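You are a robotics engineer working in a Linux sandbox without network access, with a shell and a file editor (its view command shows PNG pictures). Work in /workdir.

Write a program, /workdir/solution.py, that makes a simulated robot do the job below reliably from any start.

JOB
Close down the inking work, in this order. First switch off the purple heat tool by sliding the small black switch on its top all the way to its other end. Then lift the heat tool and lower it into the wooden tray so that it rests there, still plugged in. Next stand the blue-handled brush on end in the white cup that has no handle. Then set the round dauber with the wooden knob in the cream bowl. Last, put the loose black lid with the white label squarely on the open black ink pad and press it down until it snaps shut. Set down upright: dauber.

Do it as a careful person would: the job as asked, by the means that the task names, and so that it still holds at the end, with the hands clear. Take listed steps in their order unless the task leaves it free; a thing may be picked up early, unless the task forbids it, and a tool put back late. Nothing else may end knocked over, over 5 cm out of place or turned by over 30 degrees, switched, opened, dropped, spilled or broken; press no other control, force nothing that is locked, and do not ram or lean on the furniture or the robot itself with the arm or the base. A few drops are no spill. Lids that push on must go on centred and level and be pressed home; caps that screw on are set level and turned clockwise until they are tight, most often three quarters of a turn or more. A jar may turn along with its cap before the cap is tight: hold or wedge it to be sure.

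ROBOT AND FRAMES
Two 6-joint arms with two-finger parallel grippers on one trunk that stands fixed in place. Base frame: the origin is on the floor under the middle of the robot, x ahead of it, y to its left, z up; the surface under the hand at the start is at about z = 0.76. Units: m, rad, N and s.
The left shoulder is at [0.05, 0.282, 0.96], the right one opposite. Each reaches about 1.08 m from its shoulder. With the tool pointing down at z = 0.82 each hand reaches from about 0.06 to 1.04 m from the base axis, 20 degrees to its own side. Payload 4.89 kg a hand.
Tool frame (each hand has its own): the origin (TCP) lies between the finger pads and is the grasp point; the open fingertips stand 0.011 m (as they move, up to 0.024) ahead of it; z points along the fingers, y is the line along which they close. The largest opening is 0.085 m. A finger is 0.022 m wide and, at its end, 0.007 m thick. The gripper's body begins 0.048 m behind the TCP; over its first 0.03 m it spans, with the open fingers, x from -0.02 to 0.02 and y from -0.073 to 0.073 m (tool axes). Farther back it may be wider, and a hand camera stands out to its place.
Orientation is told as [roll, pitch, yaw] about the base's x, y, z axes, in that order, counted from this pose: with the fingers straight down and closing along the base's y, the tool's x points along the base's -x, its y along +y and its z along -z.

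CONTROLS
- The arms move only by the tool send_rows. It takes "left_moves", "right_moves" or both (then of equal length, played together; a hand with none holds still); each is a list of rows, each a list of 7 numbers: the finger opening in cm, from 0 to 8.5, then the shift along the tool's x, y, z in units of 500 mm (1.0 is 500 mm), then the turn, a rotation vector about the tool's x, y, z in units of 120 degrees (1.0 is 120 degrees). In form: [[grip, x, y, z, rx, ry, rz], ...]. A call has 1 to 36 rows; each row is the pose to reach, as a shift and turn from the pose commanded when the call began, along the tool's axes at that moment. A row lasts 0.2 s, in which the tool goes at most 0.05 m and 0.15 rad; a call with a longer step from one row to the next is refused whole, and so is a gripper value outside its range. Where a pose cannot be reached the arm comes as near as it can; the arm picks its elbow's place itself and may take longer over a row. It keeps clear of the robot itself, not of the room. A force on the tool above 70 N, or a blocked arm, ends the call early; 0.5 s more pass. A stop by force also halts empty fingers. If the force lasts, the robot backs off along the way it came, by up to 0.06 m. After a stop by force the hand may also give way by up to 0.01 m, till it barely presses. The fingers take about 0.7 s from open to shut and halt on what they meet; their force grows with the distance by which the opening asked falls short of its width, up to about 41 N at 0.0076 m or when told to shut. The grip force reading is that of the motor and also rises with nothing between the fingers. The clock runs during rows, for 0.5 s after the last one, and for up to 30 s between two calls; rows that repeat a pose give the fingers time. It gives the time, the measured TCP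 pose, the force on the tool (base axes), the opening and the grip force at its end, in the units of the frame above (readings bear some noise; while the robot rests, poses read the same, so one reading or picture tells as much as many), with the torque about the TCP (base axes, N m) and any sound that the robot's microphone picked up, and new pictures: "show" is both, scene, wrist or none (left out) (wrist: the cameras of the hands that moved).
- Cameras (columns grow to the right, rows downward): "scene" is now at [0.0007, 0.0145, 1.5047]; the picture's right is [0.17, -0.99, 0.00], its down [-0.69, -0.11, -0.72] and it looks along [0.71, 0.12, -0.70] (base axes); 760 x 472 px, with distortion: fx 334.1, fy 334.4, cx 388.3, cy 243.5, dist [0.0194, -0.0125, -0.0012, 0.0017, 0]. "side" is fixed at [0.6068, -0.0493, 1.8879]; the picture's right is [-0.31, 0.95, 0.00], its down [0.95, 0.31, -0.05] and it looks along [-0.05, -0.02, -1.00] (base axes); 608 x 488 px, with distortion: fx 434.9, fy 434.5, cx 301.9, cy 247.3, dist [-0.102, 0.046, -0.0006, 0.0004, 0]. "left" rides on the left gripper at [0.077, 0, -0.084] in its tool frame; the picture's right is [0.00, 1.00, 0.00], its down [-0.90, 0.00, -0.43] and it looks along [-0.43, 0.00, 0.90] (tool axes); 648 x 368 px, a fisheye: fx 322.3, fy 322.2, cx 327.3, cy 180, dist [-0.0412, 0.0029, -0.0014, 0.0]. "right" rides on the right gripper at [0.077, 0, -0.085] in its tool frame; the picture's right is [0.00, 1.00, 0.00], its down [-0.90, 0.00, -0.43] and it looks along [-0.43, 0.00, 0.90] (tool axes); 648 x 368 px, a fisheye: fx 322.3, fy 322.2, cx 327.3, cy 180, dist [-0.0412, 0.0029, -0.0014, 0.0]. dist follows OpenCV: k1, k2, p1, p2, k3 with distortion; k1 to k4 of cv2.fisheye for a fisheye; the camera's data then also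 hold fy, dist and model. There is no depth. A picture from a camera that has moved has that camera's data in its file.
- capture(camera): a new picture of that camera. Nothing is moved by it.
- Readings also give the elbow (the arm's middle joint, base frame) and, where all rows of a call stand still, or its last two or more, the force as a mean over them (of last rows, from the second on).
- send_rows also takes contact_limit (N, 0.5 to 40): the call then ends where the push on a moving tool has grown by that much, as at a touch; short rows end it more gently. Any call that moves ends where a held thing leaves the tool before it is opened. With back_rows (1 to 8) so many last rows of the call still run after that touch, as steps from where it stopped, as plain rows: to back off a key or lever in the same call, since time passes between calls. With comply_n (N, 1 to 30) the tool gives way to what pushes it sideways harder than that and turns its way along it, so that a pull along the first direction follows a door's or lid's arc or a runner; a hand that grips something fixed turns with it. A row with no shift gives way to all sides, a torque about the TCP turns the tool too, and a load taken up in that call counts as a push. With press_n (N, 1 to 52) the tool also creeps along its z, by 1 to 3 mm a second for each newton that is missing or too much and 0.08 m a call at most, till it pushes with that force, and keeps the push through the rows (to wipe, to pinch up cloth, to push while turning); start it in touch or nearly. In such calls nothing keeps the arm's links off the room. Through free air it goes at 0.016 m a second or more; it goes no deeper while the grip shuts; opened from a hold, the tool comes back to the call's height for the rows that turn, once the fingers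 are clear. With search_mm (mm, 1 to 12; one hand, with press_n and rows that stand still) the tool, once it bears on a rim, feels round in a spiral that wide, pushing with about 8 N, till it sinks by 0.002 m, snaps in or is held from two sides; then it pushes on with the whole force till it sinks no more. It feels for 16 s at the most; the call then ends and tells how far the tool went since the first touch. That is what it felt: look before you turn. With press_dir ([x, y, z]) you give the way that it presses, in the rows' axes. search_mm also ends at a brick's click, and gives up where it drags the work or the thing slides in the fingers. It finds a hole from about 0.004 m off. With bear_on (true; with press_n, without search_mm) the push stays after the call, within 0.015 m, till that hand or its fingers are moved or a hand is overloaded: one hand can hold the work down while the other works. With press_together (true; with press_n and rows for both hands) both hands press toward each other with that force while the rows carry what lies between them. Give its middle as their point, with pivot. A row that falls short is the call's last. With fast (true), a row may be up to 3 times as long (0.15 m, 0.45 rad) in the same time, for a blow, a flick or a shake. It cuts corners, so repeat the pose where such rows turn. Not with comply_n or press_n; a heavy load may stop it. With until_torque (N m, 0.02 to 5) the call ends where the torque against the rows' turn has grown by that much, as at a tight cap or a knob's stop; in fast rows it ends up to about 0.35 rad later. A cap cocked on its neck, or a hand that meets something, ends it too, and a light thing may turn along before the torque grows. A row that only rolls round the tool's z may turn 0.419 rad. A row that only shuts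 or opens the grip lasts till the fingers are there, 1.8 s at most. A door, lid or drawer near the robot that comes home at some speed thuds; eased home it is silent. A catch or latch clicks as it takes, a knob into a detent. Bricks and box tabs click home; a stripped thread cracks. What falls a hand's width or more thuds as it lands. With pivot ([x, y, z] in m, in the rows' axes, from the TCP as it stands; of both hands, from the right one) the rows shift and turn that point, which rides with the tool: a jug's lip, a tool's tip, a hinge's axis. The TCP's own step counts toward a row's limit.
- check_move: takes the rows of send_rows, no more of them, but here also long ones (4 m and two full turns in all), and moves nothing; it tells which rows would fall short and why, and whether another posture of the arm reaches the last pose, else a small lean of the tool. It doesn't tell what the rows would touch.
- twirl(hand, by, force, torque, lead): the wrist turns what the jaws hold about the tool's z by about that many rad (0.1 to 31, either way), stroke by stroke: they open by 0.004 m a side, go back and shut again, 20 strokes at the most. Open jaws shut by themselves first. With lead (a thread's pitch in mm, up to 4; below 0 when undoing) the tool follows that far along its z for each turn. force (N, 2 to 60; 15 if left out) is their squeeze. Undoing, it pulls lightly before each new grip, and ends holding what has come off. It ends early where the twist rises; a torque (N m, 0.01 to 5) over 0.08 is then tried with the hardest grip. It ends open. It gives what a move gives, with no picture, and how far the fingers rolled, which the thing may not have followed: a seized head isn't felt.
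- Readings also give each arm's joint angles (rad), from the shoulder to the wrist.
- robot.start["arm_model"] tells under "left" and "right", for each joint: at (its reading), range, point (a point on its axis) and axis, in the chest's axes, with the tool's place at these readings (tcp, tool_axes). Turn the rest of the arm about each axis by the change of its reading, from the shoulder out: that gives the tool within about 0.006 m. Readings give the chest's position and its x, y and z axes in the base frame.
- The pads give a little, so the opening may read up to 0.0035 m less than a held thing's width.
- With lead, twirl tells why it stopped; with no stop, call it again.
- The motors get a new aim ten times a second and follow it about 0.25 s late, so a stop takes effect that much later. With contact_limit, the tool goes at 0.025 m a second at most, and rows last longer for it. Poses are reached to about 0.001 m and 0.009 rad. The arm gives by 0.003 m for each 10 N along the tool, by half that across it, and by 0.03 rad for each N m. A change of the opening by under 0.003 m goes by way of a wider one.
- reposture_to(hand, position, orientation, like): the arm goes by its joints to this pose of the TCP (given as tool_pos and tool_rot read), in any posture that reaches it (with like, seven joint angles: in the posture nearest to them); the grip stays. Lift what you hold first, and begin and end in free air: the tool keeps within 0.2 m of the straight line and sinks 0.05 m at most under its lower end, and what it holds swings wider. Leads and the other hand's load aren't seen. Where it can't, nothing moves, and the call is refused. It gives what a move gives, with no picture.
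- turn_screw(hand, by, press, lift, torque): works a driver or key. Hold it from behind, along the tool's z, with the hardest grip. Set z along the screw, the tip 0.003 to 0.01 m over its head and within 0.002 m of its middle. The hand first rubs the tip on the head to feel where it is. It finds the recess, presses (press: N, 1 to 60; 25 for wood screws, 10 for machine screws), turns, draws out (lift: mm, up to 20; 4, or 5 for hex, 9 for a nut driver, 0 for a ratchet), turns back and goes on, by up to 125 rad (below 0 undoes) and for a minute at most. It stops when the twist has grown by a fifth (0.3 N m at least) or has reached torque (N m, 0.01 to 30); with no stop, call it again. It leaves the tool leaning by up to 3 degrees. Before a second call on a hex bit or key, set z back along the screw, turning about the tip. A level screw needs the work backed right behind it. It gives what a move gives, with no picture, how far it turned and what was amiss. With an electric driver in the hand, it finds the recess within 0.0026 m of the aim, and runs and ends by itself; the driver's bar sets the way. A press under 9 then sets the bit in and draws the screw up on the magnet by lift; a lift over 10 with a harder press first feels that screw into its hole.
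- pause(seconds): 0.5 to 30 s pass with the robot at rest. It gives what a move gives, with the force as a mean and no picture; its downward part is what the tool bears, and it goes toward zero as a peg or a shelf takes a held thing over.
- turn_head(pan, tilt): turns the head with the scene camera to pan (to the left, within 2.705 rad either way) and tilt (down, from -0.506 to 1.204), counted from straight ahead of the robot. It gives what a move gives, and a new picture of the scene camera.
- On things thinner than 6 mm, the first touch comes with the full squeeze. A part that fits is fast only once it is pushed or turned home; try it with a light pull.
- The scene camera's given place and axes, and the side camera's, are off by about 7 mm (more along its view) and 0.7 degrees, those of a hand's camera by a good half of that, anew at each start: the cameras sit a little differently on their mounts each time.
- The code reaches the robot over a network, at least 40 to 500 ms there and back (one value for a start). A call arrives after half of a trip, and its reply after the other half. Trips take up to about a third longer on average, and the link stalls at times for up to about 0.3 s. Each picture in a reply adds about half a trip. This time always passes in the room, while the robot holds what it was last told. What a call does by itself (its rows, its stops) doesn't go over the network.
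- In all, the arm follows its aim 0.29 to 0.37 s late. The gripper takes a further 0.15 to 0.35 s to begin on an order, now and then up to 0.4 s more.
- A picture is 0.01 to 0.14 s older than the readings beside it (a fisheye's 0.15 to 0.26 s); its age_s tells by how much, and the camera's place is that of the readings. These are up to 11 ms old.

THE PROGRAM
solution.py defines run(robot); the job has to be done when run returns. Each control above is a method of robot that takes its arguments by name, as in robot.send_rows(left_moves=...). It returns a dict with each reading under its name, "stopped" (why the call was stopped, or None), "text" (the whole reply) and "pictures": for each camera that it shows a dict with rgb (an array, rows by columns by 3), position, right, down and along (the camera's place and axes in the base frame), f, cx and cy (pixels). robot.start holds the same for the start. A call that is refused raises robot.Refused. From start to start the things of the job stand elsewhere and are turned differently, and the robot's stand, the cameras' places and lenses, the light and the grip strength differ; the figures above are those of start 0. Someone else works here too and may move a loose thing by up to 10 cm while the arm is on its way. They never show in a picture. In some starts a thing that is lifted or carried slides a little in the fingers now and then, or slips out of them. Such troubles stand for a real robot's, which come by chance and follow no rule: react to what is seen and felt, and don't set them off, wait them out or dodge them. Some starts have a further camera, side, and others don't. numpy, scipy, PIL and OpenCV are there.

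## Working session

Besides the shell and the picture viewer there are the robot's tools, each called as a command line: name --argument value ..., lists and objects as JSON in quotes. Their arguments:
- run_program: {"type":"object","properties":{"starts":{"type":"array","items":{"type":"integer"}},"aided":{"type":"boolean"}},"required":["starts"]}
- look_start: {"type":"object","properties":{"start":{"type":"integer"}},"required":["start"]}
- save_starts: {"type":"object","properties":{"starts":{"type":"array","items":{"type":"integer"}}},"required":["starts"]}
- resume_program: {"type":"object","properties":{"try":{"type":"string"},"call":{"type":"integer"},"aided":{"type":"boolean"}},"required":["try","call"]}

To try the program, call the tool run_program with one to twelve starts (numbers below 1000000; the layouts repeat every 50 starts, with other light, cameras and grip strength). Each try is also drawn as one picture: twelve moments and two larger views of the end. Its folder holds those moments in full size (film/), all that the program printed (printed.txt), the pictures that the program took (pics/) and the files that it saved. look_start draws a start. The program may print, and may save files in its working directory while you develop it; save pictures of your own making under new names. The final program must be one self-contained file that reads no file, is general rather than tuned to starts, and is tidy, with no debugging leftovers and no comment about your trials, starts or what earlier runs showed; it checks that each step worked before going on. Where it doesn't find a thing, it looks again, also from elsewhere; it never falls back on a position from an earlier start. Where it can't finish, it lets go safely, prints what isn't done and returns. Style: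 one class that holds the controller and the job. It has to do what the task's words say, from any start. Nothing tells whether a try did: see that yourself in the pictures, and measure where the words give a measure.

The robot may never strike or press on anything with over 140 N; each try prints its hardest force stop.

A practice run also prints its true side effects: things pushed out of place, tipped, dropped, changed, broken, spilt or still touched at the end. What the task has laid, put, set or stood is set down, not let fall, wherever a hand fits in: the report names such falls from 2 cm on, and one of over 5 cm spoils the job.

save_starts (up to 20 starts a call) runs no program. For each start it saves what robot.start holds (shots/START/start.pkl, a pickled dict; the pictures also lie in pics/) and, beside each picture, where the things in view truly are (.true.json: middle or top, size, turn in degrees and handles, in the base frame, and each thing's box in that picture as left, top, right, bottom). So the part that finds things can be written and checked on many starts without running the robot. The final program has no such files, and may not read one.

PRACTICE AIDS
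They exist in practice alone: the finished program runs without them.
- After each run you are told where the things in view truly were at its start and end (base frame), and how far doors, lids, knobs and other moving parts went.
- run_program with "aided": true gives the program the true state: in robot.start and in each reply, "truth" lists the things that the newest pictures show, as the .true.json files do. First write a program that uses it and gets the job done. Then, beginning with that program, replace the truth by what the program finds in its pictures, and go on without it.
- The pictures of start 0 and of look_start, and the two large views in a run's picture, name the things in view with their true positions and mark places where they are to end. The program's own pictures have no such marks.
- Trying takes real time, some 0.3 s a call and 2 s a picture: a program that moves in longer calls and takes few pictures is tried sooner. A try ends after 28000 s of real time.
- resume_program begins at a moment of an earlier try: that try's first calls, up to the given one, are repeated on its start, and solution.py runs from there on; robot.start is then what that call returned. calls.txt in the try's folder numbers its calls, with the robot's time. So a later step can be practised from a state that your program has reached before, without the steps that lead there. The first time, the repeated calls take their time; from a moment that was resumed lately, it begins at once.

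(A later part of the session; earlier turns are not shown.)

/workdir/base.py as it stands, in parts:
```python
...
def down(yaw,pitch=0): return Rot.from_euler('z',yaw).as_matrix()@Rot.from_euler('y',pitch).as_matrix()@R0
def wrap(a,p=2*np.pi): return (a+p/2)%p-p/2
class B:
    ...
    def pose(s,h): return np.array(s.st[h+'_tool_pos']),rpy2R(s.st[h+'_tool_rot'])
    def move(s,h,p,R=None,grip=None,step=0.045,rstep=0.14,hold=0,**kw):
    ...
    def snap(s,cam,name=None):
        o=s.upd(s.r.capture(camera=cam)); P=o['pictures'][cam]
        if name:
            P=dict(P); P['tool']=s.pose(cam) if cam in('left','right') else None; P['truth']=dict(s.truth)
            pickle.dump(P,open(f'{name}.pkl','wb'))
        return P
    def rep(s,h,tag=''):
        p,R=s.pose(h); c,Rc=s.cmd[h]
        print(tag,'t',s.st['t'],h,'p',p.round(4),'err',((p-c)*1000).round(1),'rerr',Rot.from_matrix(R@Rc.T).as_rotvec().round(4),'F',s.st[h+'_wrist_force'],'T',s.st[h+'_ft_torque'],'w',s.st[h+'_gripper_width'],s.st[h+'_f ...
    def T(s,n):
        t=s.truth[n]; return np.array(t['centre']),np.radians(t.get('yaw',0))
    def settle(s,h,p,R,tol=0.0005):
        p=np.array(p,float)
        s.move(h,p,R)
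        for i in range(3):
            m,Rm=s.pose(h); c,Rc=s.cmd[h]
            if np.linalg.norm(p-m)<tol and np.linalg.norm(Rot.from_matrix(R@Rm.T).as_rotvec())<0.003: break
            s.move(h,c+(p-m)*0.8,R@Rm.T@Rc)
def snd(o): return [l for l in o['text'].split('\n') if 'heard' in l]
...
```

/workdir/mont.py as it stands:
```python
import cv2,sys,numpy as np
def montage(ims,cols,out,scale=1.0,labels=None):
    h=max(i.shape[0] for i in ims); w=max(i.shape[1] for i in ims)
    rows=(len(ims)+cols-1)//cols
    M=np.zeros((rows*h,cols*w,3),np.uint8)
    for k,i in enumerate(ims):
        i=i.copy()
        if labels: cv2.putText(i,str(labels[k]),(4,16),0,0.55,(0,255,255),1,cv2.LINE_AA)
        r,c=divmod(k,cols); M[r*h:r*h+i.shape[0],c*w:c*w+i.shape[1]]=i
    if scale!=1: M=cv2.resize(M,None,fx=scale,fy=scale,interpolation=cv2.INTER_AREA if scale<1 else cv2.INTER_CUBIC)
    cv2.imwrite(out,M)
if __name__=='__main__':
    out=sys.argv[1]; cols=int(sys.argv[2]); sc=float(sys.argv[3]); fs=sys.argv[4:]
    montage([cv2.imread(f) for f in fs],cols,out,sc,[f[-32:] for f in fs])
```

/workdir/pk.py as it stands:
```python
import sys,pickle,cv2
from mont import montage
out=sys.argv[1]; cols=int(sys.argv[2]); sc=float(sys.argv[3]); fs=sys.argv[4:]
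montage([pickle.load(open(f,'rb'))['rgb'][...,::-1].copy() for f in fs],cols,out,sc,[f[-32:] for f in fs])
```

View /workdir/v/a.png

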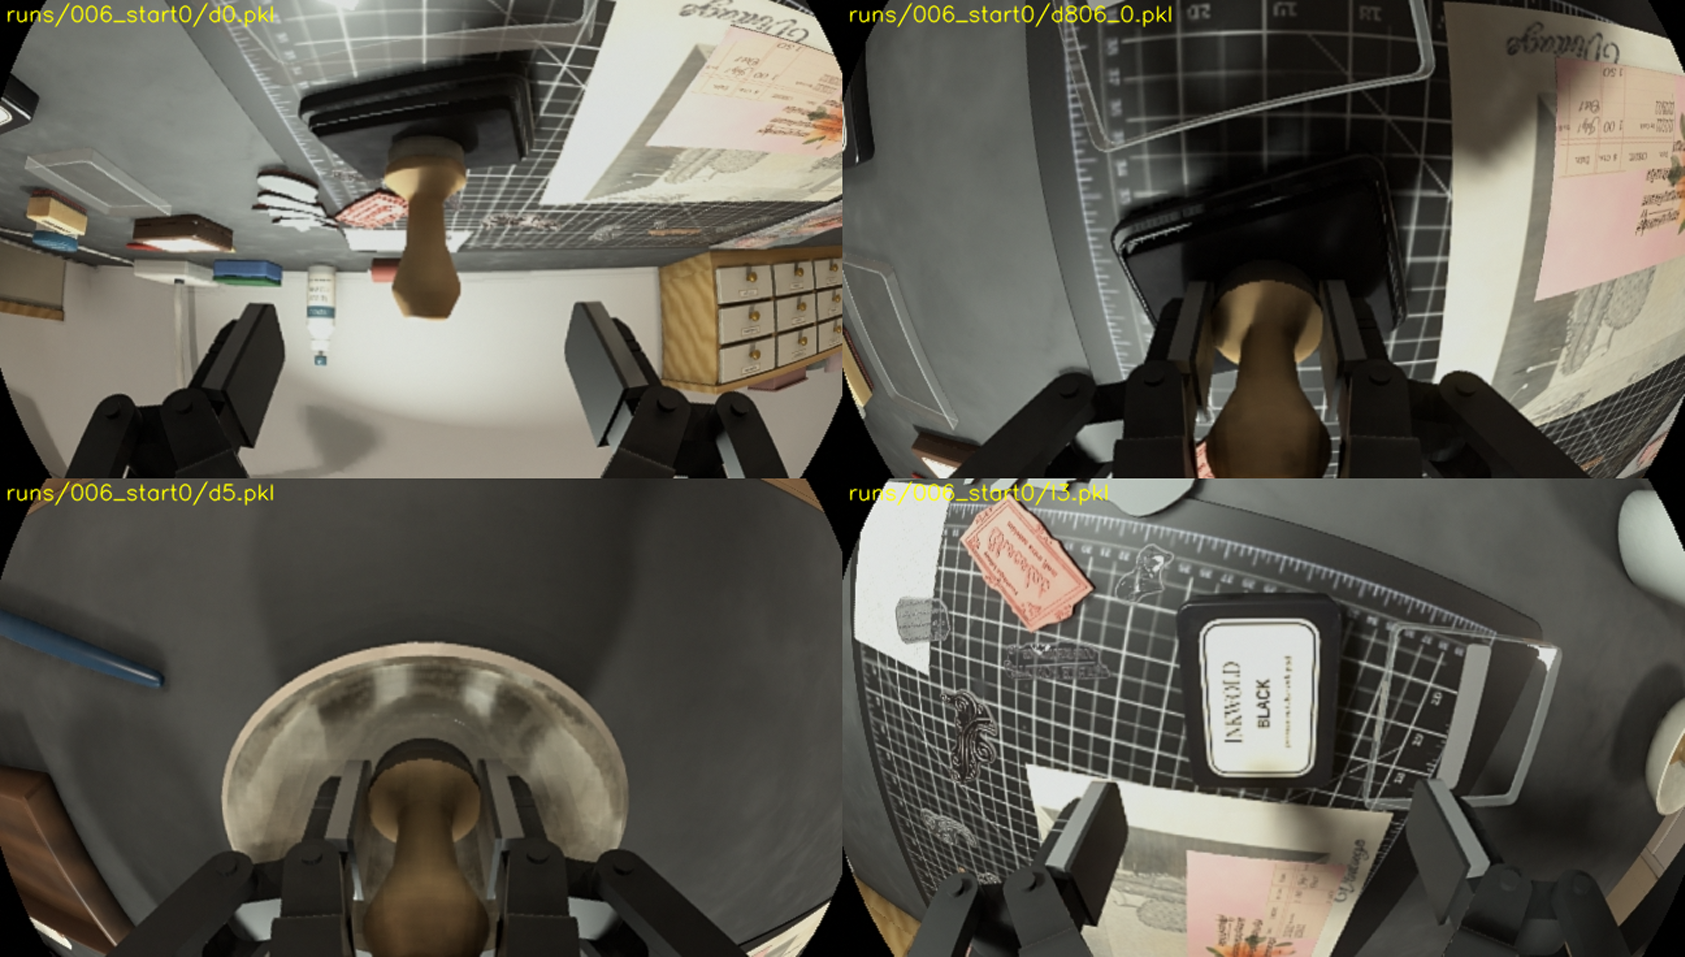

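```bash
cd /workdir; cat > e5.py <<'E'
def run(robot):
    b=B(robot); h='left'
    def tr(n): t=b.truth[n]; return t['centre'],t['yaw'],t['tilt'],t['foot_top_z']
    c,yaw=b.T('wash brush'); k,_=b.T('rinsing cup')
    b.move('right',[0.5,-0.45,1.1])
    sign=-1 if abs(yaw-np.radians(71))<0.1 else 1
    u=np.array([np.cos(yaw),np.sin(yaw),0]); a=sign*u
    th=np.radians(25); gy=wrap(np.arctan2(-a[1],-a[0]))
    R=down(gy,th); print('z',R[:,2],'x',R[:,0],'a',a)
    g=c-a*(0.03 if sign<0 else 0.02); g[2]=0.7625+0.024*np.cos(th)+0.011*np.sin(th)
    p=g-a*0.018*np.sin(th)
    b.move(h,p+Z*0.15,down(gy),grip=3); b.move(h,p+Z*0.1,R); b.snap(h,'b0'); b.move(h,p+Z*0.01); b.settle(h,p,R); b.rep(h,'at')
    b.move(h,b.cmd[h][0],grip=0); b.rep(h,'grip'); b.snap(h,'b1')
    pm,Rm=b.pose(h); tip=Rm.T@(b.T('wash brush')[0]+a*0.0875-pm); ax=Rm.T@a
    b.move(h,p+Z*0.2); b.snap(h,'b2'); print(tr('wash brush'))
    R2=down(0,th-np.pi/2+np.radians(12)); print(R2@ax)
    b.move(h,p+Z*0.25,down(0,0)); 
    b.move(h,np.array([k[0],k[1],0.87])-R2@tip,R2); b.rep(h,'over'); b.snap(h,'b3'); b.snap('scene','b4'); print(tr('wash brush'))
    d=R2@ax; t=np.array([k[0],k[1],0.84]); 
    b.move(h,t-R2@tip); t=t+d*0.055; b.move(h,t-R2@tip); b.snap(h); print(tr('wash brush'))
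    b.move(h,t-Z*0.025-R2@tip,contact_limit=1.5,step=0.002); b.rep(h,'down'); b.snap(h,'b5'); print(tr('wash brush'),tr('rinsing cup'))
    o=b.move(h,b.cmd[h][0],grip=3.5); b.snap(h,'b6'); print(tr('wash brush'),snd(o))
    b.move(h,b.cmd[h][0]-R2[:,2]*0.08); b.move(h,b.cmd[h][0]+Z*0.05,hold=15); b.snap(h,'b7');b.snap('scene','b8'); print(tr('wash brush'),tr('rinsing cup'))
E
cat base.py e5.py > solution.py
```

```text
(no output)
```

run_program --starts '[0,16]' --aided true

```text
start 0: the program ran to its end; ended at 36 s after 28 calls; force stops 0; side effects: none; picture: runs/007_start0/film.png
truly, at the start (base frame, m): heat tool switch middle [0.791, -0.259, 0.82], slid to 0.012 (shut 0.0, open 0.012); heat tool middle [0.79, -0.258, 0.788], turned -27.0 degrees; tray for finished cards middle [0.563, -0.105, 0.772], turned -90.0 degrees; wash brush middle [0.419, 0.015, 0.765], turned 71.0 degrees; rinsing cup middle [0.606, 0.071, 0.8], turned -78.0 degrees; ink dauber middle [0.81, 0.241, 0.814], turned -90.0 degrees; dye bowl middle [0.48, 0.185, 0.782], turned -96.0 degrees; black ink pad middle [0.81, 0.241, 0.771], turned -74.0 degrees; square acrylic block middle [0.702, 0.228, 0.77], turned -77.0 degrees; long lettering stamp middle [0.702, 0.228, 0.764], turned 103.0 degrees; white tag middle [0.69, -0.21, 0.76], turned -96.0 degrees; kraft backing card middle [0.685, -0.35, 0.76], turned -86.0 degrees; heat tool cord middle [0.665, -0.392, 0.766]; pink ledger card middle [0.766, 0.433, 0.763], turned -82.0 degrees; ink pad lid middle [0.72, 0.01, 0.766], turned -90.0 degrees
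truly, at the end (base frame, m): heat tool switch middle [0.791, -0.259, 0.82], slid to 0.012 (shut 0.0, open 0.012); heat tool middle [0.79, -0.258, 0.788], turned -27.0 degrees; tray for finished cards middle [0.563, -0.105, 0.772], turned -90.0 degrees; wash brush middle [0.63, 0.071, 0.838], turned -1.0 degrees; rinsing cup middle [0.606, 0.071, 0.8], turned -78.0 degrees; ink dauber middle [0.81, 0.241, 0.814], turned -90.0 degrees; dye bowl middle [0.48, 0.185, 0.782], turned -96.0 degrees; black ink pad middle [0.81, 0.241, 0.771], turned -74.0 degrees; ink pad lid middle [0.72, 0.01, 0.766], turned -90.0 degrees; square acrylic block middle [0.702, 0.228, 0.77], turned -77.0 degrees; long lettering stamp middle [0.702, 0.228, 0.764], turned 103.0 degrees; heat tool cord middle [0.665, -0.392, 0.766]; white tag middle [0.69, -0.21, 0.76], turned -96.0 degrees; kraft backing card middle [0.685, -0.35, 0.76], turned -86.0 degrees; long acrylic block middle [0.87, 0.0, 0.765], turned -6.0 degrees; grey pear stamp middle [0.89, 0.155, 0.765], turned -90.0 degrees
truly, parts that move: heat tool switch slides from 0 (shut) to 12 (open) mm: 12 at the start, 12 to 12 on the way, 12 at the end
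z [-0.13759105 -0.39959342 -0.90630779] x [-0.29506495 -0.85693085  0.42261826] a [-0.32556815 -0.94551858 -0.        ]
at t 12.0 left p [0.4315 0.0507 0.7884] err [-1.   0.9  0.8] rerr [0.0037 0.0035 0.0032] F [-0.9, 0.0, -0.5] T [0.01, -0.01, 0.01] w 0.0295 0.0 q [0.316, 0.421, 0.0, 2.192, 2.597, 1.138, 1.555]
grip t 13.4 left p [0.4315 0.0506 0.7884] err [-1.   0.8  0.8] rerr [0.0037 0.0035 0.0032] F [-0.3, -0.2, -0.4] T [0.0, 0.0, 0.01] w 0.0092 40.8 q [0.316, 0.421, 0.0, 2.192, 2.595, 1.138, 1.555]
([0.417, 0.015, 0.966], 71.0, 1, [0.959, 0.973])
[-0.21113563  0.00120046 -0.97745604]
over t 21.0 left p [0.6084 0.0722 0.9972] err [-1.2  1.3 -0.1] rerr [ 0.0018  0.     -0.0046] F [-0.1, 0.5, 0.5] T [-0.01, -0.02, 0.0] w 0.0092 41.0 q [0.501, 0.361, 0.0, 2.044, 3.269, 1.963, 0.314]
([0.624, 0.072, 0.955], 0.0, 77, [0.868, 1.042])
([0.613, 0.071, 0.872], 0.0, 77, [0.785, 0.958])
stopped stopped in row 13 (left hand): the force on the tool changed by as much as was asked; the commanded pose now lies on the row's line, as far along as the tool got
down t 27.5 left p [0.5984 0.0704 0.8939] err [0. 0. 0.] rerr [0. 0. 0.] F [-0.3, -0.1, 0.3] T [-0.02, -0.02, 0.04] w 0.0092 41.1 q [0.515, 0.581, 0.0, 2.101, 3.543, 1.974, 0.325]
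([0.613, 0.07, 0.852], 0.0, 77, [0.765, 0.938]) ([0.606, 0.071, 0.8], -78.0, 0, [0.76, 0.84])
([0.63, 0.071, 0.838], -1.0, 54, [0.764, 0.912]) []
([0.63, 0.071, 0.838], -1.0, 54, [0.764, 0.912]) ([0.606, 0.071, 0.8], -78.0, 0, [0.76, 0.84])

start 16: the program ran to its end; ended at 33 s after 28 calls; force stops 0; side effects: none; picture: runs/007_start16/film.png
truly, at the start (base frame, m): heat tool switch middle [0.804, -0.308, 0.82], slid to 0.012 (shut 0.0, open 0.012); heat tool middle [0.804, -0.309, 0.788], turned 87.0 degrees; tray for finished cards middle [0.475, -0.196, 0.772], turned -9.0 degrees; wash brush middle [0.435, 0.045, 0.765], turned -81.0 degrees; rinsing cup middle [0.529, 0.079, 0.8], turned -104.0 degrees; ink dauber middle [0.76, 0.191, 0.814], turned -90.0 degrees; dye bowl middle [0.488, 0.417, 0.782], turned -178.0 degrees; black ink pad middle [0.76, 0.191, 0.771], turned -74.0 degrees; square acrylic block middle [0.652, 0.178, 0.77], turned -77.0 degrees; heat tool cord middle [0.59, -0.359, 0.765]; long lettering stamp middle [0.652, 0.178, 0.764], turned 103.0 degrees; white tag middle [0.64, -0.26, 0.76], turned -96.0 degrees; kraft backing card middle [0.635, -0.4, 0.76], turned -86.0 degrees; heat tool plug middle [0.795, -0.473, 0.835], turned 180.0 degrees; ink pad lid middle [0.67, -0.04, 0.766], turned -90.0 degrees; pink ledger card middle [0.716, 0.383, 0.763], turned -82.0 degrees
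truly, at the end (base frame, m): heat tool switch middle [0.804, -0.308, 0.82], slid to 0.012 (shut 0.0, open 0.012); heat tool middle [0.804, -0.309, 0.788], turned 87.0 degrees; tray for finished cards middle [0.475, -0.196, 0.772], turned -9.0 degrees; wash brush middle [0.552, 0.079, 0.837], turned 179.0 degrees; rinsing cup middle [0.529, 0.079, 0.8], turned -104.0 degrees; ink dauber middle [0.76, 0.191, 0.814], turned -90.0 degrees; dye bowl middle [0.488, 0.417, 0.782], turned -178.0 degrees; black ink pad middle [0.76, 0.191, 0.771], turned -74.0 degrees; square acrylic block middle [0.652, 0.178, 0.77], turned -77.0 degrees; long lettering stamp middle [0.652, 0.178, 0.764], turned 103.0 degrees; ink pad lid middle [0.67, -0.04, 0.766], turned -90.0 degrees; heat tool cord middle [0.59, -0.359, 0.765]; kraft backing card middle [0.635, -0.4, 0.76], turned -86.0 degrees; heat tool plug middle [0.795, -0.473, 0.835], turned 180.0 degrees; white tag middle [0.64, -0.26, 0.76], turned -96.0 degrees; small monogram stamp middle [0.828, 0.151, 0.764], turned -106.0 degrees
truly, parts that move: heat tool switch slides from 0 (shut) to 12 (open) mm: 12 at the start, 12 to 12 on the way, 12 at the end
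z [ 0.06611206 -0.41741513 -0.90630779] x [ 0.14177777 -0.89514963  0.42261826] a [ 0.15643447 -0.98768834  0.        ]
at t 11.7 left p [0.4309 0.0727 0.7878] err [-0.7  0.4 -0.2] rerr [-0.0029  0.0014  0.0016] F [0.2, -0.7, -0.4] T [0.05, -0.01, 0.05] w 0.0302 0.1 q [0.288, 0.403, 0.0, 2.358, 2.962, 1.173, 2.058]
grip t 13.2 left p [0.4309 0.0726 0.7878] err [-0.7  0.3 -0.2] rerr [-0.0029  0.0014  0.0016] F [-0.2, -0.2, -0.6] T [-0.02, 0.02, 0.02] w 0.0109 36.8 q [0.288, 0.403, 0.0, 2.358, 2.962, 1.173, 2.058]
([0.434, 0.046, 0.965], -81.0, 1, [0.959, 0.972])
[-0.20138197  0.00126673 -0.97951197]
over t 20.7 left p [0.5311 0.0791 0.9884] err [1.2 0.5 0.8] rerr [-0.0012 -0.004   0.0004] F [0.0, -0.7, -0.1] T [-0.02, 0.05, -0.04] w 0.0109 36.6 q [0.578, 0.269, 0.0, 2.218, 3.327, 2.023, 0.374]
([0.548, 0.079, 0.957], -179.0, 79, [0.87, 1.044])
([0.534, 0.079, 0.872], -179.0, 79, [0.785, 0.959])
stopped stopped in row 13 (left hand): the force on the tool changed by as much as was asked; the commanded pose now lies on the row's line, as far along as the tool got
down t 26.1 left p [0.519  0.0792 0.8835] err [0. 0. 0.] rerr [0. 0. 0.] F [1.2, -0.7, 0.9] T [0.04, -0.04, 0.0] w 0.0109 36.6 q [0.593, 0.538, 0.0, 2.278, 3.653, 2.035, 0.386]
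([0.536, 0.079, 0.852], -179.0, 79, [0.765, 0.939]) ([0.529, 0.079, 0.8], -104.0, 0, [0.76, 0.84])
([0.552, 0.079, 0.837], 179.0, 54, [0.763, 0.912]) []
([0.552, 0.079, 0.837], 179.0, 54, [0.763, 0.912]) ([0.529, 0.079, 0.8], -104.0, 0, [0.76, 0.84])
```

```bash
cd /workdir; R=$(ls -d runs/*|tail -2|head -1); R2=$(ls -d runs/*|tail -1); python3 pk.py v/a.png 3 0.8 $R/b{1,3,4,5,7,8}.pkl $R2/b{5,7,8}.pkl
```

```text
(no output)
```

View /workdir/v/a.png

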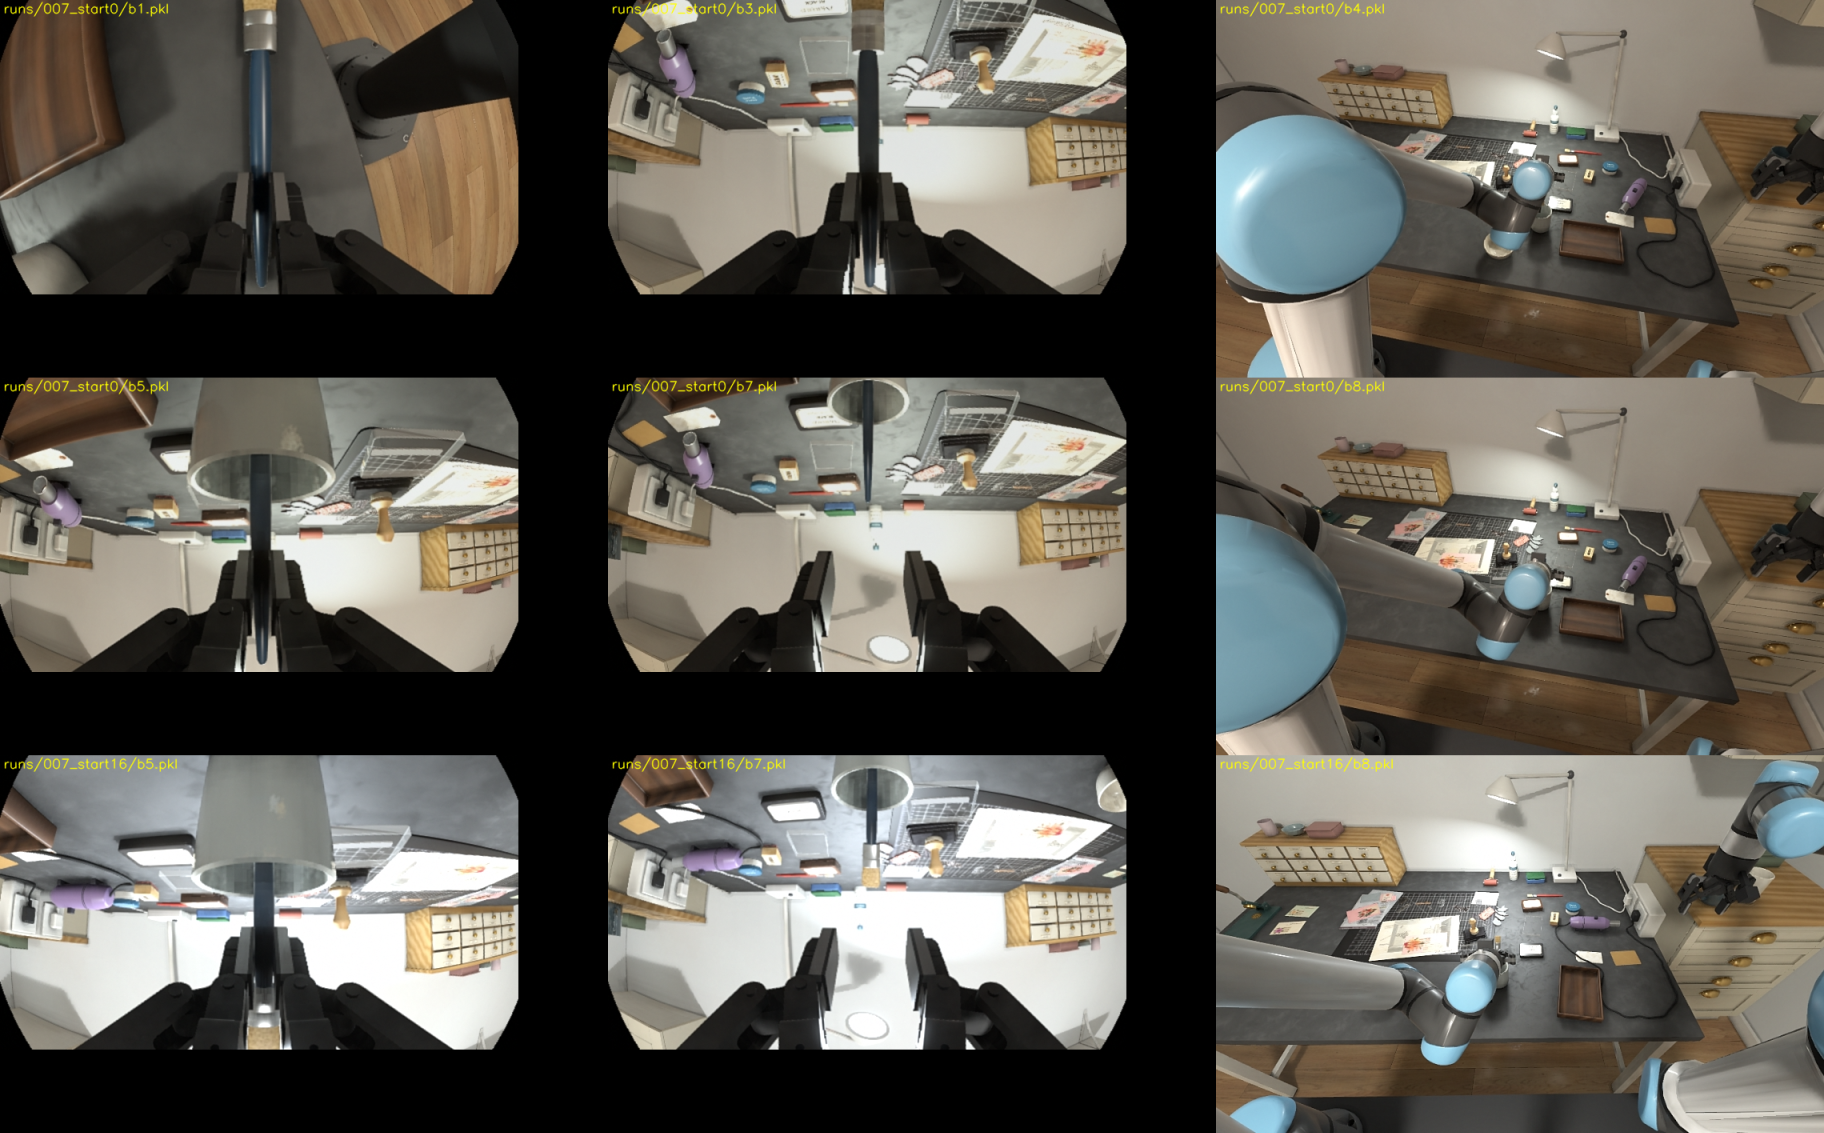

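```bash
cd /workdir; cat > geo.py <<'E'
import numpy as np,cv2,pickle
def axes(P): return np.array([P['right'],P['down'],P['along']],float)
def K(P): return np.array([[P['f'],0,P['cx']],[0,P['fy'],P['cy']],[0,0,1.]])
def rays(P,uv):
    uv=np.array(uv,float).reshape(-1,1,2)
    n=(cv2.fisheye.undistortPoints(uv,K(P),np.array(P['dist'])) if P['model']=='fisheye' else cv2.undistortPoints(uv,K(P),np.array(P['dist']))).reshape(-1,2)
    d=np.c_[n,np.ones(len(n))]@axes(P); return d/np.linalg.norm(d,axis=1,keepdims=True)
def project(P,X):
    X=np.asarray(X,float); c=(X-P['position'])@axes(P).T
    x,y,z=c[...,0],c[...,1],c[...,2]; k=P['dist']
    if P['model']=='fisheye':
        r=np.hypot(x,y)+1e-12; t=np.arctan2(r,z); t2=t*t
        s=t*(1+t2*(k[0]+t2*(k[1]+t2*(k[2]+t2*k[3]))))/r; a,b=x*s,y*s
    else:
        x,y=x/z,y/z; r2=x*x+y*y; s=1+r2*(k[0]+r2*(k[1]+r2*k[4]))
        a=x*s+2*k[2]*x*y+k[3]*(r2+2*x*x); b=y*s+k[2]*(r2+2*y*y)+2*k[3]*x*y
    return np.stack([P['f']*a+P['cx'],P['fy']*b+P['cy']],-1)
def onplane(P,uv,z):
    d=rays(P,uv); return P['position']+d*((z-P['position'][2])/d[:,2:3])
def tri(obs):
    A=np.zeros((3,3));b=np.zeros(3)
    for P,uv in obs:
        d=rays(P,uv)[0]; M=np.eye(3)-np.outer(d,d); A+=M; b+=M@P['position']
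    return np.linalg.solve(A,b)
def ortho(P,c,z,size,res,yaw=0):
    n=(np.array(size)/res).astype(int); a,b=np.meshgrid((np.arange(n[0])-n[0]/2)*res,(np.arange(n[1])-n[1]/2)*res)
    u=np.array([np.cos(yaw),np.sin(yaw),0]); v=np.array([np.sin(yaw),-np.cos(yaw),0])
    X=np.array([c[0],c[1],z])+a[...,None]*u+b[...,None]*v
    m=project(P,X).astype(np.float32)
    return cv2.remap(P['rgb'],m[...,0],m[...,1],cv2.INTER_CUBIC)
def L(f): return pickle.load(open(f,'rb'))
E
python3 - <<'E'
from geo import *
for s in range(0,30,2):
    d=L(f'shots/{s}/start.pkl'); print(s,d['left_tool_pos'],d['left_tool_rot'],d['right_tool_pos'],d['right_tool_rot'],d['head pan, tilt'],d['pictures']['scene']['position'].round(2),d['pictures']['right']['rgb'].shape,d['pictures']['right']['f'],d['pictures']['right']['model'])
s0=L('shots/0/start.pkl')['pictures']; s2=L('shots/2/start.pkl')['pictures']
print('lamp head',tri([(s0['scene'],(420,58)),(s2['side'],(140,60))]))
b8=L('runs/007_start0/b8.pkl')
print('table corners',onplane(s0['scene'],[(652,404),(590,172)],0.76))
from mont import montage
montage([b8['rgb'][100:330,520:760,::-1].copy(),s0['side']['rgb'][230:460,0:240,::-1].copy()],2,'v/a.png',3)
E
```

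```text
0 [0.4996, 0.2542, 1.0723] [0.0, 0.0, 0.0] [0.5248, -0.1972, 1.1384] [0.0, 0.0, 0.0] [0.166, 0.77] [0.   0.01 1.5 ] (368, 648, 3) 322.3 fisheye
2 [0.4851, 0.2806, 1.1442] [0.0, 0.0, 0.0] [0.5979, -0.2895, 1.0515] [0.0, 0.0, 0.0] [0.206, 0.796] [-0.    0.02  1.5 ] (368, 648, 3) 322.3 fisheye
4 [0.6245, 0.2938, 1.0542] [0.0, 0.0, 0.0] [0.5894, -0.2417, 1.0797] [0.0, 0.0, 0.0] [0.093, 0.803] [-0.    0.01  1.5 ] (368, 648, 3) 322.3 fisheye
6 [0.5922, 0.2195, 1.0902] [0.0, 0.0, 0.0] [0.6552, -0.3675, 1.0938] [-0.002, 0.0, 0.0] [0.288, 0.853] [-0.01  0.02  1.5 ] (368, 648, 3) 322.3 fisheye
8 [0.5399, 0.1506, 1.1315] [0.0, 0.0, 0.0] [0.5723, -0.2531, 1.0666] [0.0, 0.0, 0.0] [0.023, 0.817] [-0.   0.   1.5] (368, 648, 3) 322.3 fisheye
10 [0.5413, 0.1458, 1.0619] [0.0, 0.0, 0.0] [0.3739, -0.6548, 1.1042] [0.0, 0.0, 0.0] [-0.033, 0.833] [-0.  -0.   1.5] (368, 648, 3) 322.3 fisheye
12 [0.5933, 0.2216, 1.1223] [0.0, 0.0, 0.0] [0.5046, -0.2438, 1.0564] [0.0, 0.0, 0.0] [0.03, 1.035] [-0.01  0.    1.48] (368, 648, 3) 322.3 fisheye
14 [0.5337, 0.1708, 1.0691] [0.0, 0.0, 0.0] [0.5978, -0.3303, 1.1367] [0.0, 0.0, 0.0] [-0.29, 0.822] [-0.   -0.02  1.5 ] (368, 648, 3) 322.3 fisheye
16 [0.5718, 0.1828, 1.1266] [0.0, 0.0, 0.0] [0.5382, -0.2738, 1.1198] [0.0, 0.0, 0.0] [-0.021, 0.826] [-0.  -0.   1.5] (368, 648, 3) 322.3 fisheye
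18 [0.5528, 0.3261, 1.1243] [0.0, 0.0, 0.0] [0.5389, -0.154, 1.0918] [0.002, 0.0, 0.0] [0.29, 0.913] [-0.01  0.02  1.49] (368, 648, 3) 322.3 fisheye
20 [0.5302, 0.1822, 1.1607] [0.0, 0.0, 0.0] [0.5644, -0.2396, 1.1238] [0.0, 0.0, 0.0] [0.159, 0.822] [-0.    0.01  1.5 ] (368, 648, 3) 322.3 fisheye
22 [0.5283, 0.1871, 1.1098] [0.0, 0.0, 0.0] [0.5251, -0.1961, 1.1484] [0.0, 0.0, 0.0] [-0.042, 0.988] [-0.01 -0.    1.49] (368, 648, 3) 322.3 fisheye
24 [0.5422, 0.2906, 1.0948] [0.0, 0.0, 0.0] [0.5542, -0.2331, 1.0552] [0.0, 0.0, 0.0] [0.192, 1.004] [-0.01  0.01  1.49] (368, 648, 3) 322.3 fisheye
26 [0.6155, 0.2956, 1.0773] [0.0, 0.0, 0.0] [0.5583, -0.3003, 1.1196] [0.0, 0.0, 0.0] [0.316, 0.935] [-0.01  0.02  1.49] (368, 648, 3) 322.3 fisheye
28 [0.5409, 0.1471, 1.12] [0.0, 0.0, 0.0] [0.5894, -0.3461, 1.0871] [0.0, 0.0, 0.0] [-0.225, 0.901] [-0.01 -0.02  1.49] (368, 648, 3) 322.3 fisheye
lamp head [1.08995522 0.10887803 1.20648023]
table corners [[ 0.36652074 -0.49213582  0.76      ]
 [ 1.30429817 -0.59737343  0.76      ]]
```

View /workdir/v/a.png

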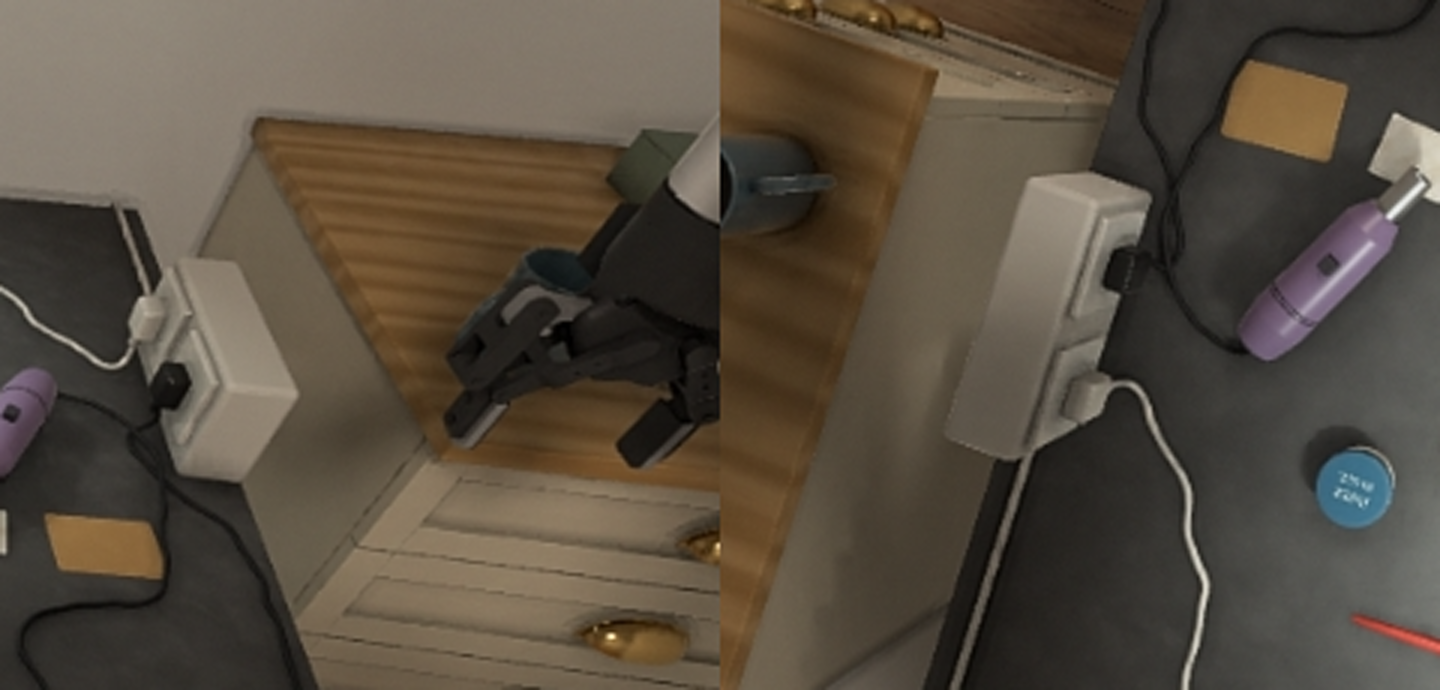

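```bash
cd /workdir; python3 - <<'E'
from geo import *
from mont import montage
s0=L('shots/0/start.pkl')['pictures']; b8=L('runs/007_start0/b8.pkl')
for n,a,b in (('sock R',(619,231),(102.7,290)),('sock L',(596,230),(121.7,288)),('dresser',(666,250.7),(72,253)),('mug',(705,189),(-5,285))):
    print(n,tri([(b8,a),(s0['side'],b)]).round(3))
def grid(im,res,step=0.01):
    im=im[...,::-1].copy(); h,w=im.shape[:2]; k=step/res
    for i in range(-20,21):
        x=int(round(w/2+i*k)); y=int(round(h/2+i*k))
        cv2.line(im,(x,0),(x,12 if i%5 else 25),(0,255,255),1); cv2.line(im,(0,y),(12 if i%5 else 25,y),(0,255,255),1)
    return im
ims=[]
P=L('runs/003_start0/ht1.pkl'); ims.append(grid(ortho(P,(0.79,-0.258),0.79,(0.24,0.12),0.00025,np.radians(-27)),0.00025))
P=L('runs/003_start0/brush.pkl'); ims.append(grid(ortho(P,(0.419,0.015),0.765,(0.24,0.12),0.00025,np.radians(71)),0.00025))
P=L('runs/005_start0/p2.pkl'); P=dict(P); P['rgb']=(255*(P['rgb']/255.)**0.55).astype(np.uint8); ims.append(grid(ortho(P,(0.81,0.241),0.772,(0.24,0.12),0.00025,np.radians(-74)),0.00025))
P=L('runs/005_start0/p0.pkl'); P=dict(P); P['rgb']=(255*(P['rgb']/255.)**0.55).astype(np.uint8); ims.append(grid(ortho(P,(0.81,0.241),0.772,(0.24,0.12),0.00025,np.radians(-74)),0.00025))
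montage(ims,2,'v/a.png')
E
```

```text
sock R [ 0.793 -0.493  0.877]
sock L [ 0.775 -0.435  0.887]
dresser [ 0.735 -0.593  0.874]
mug [ 0.836 -0.659  1.006]
```

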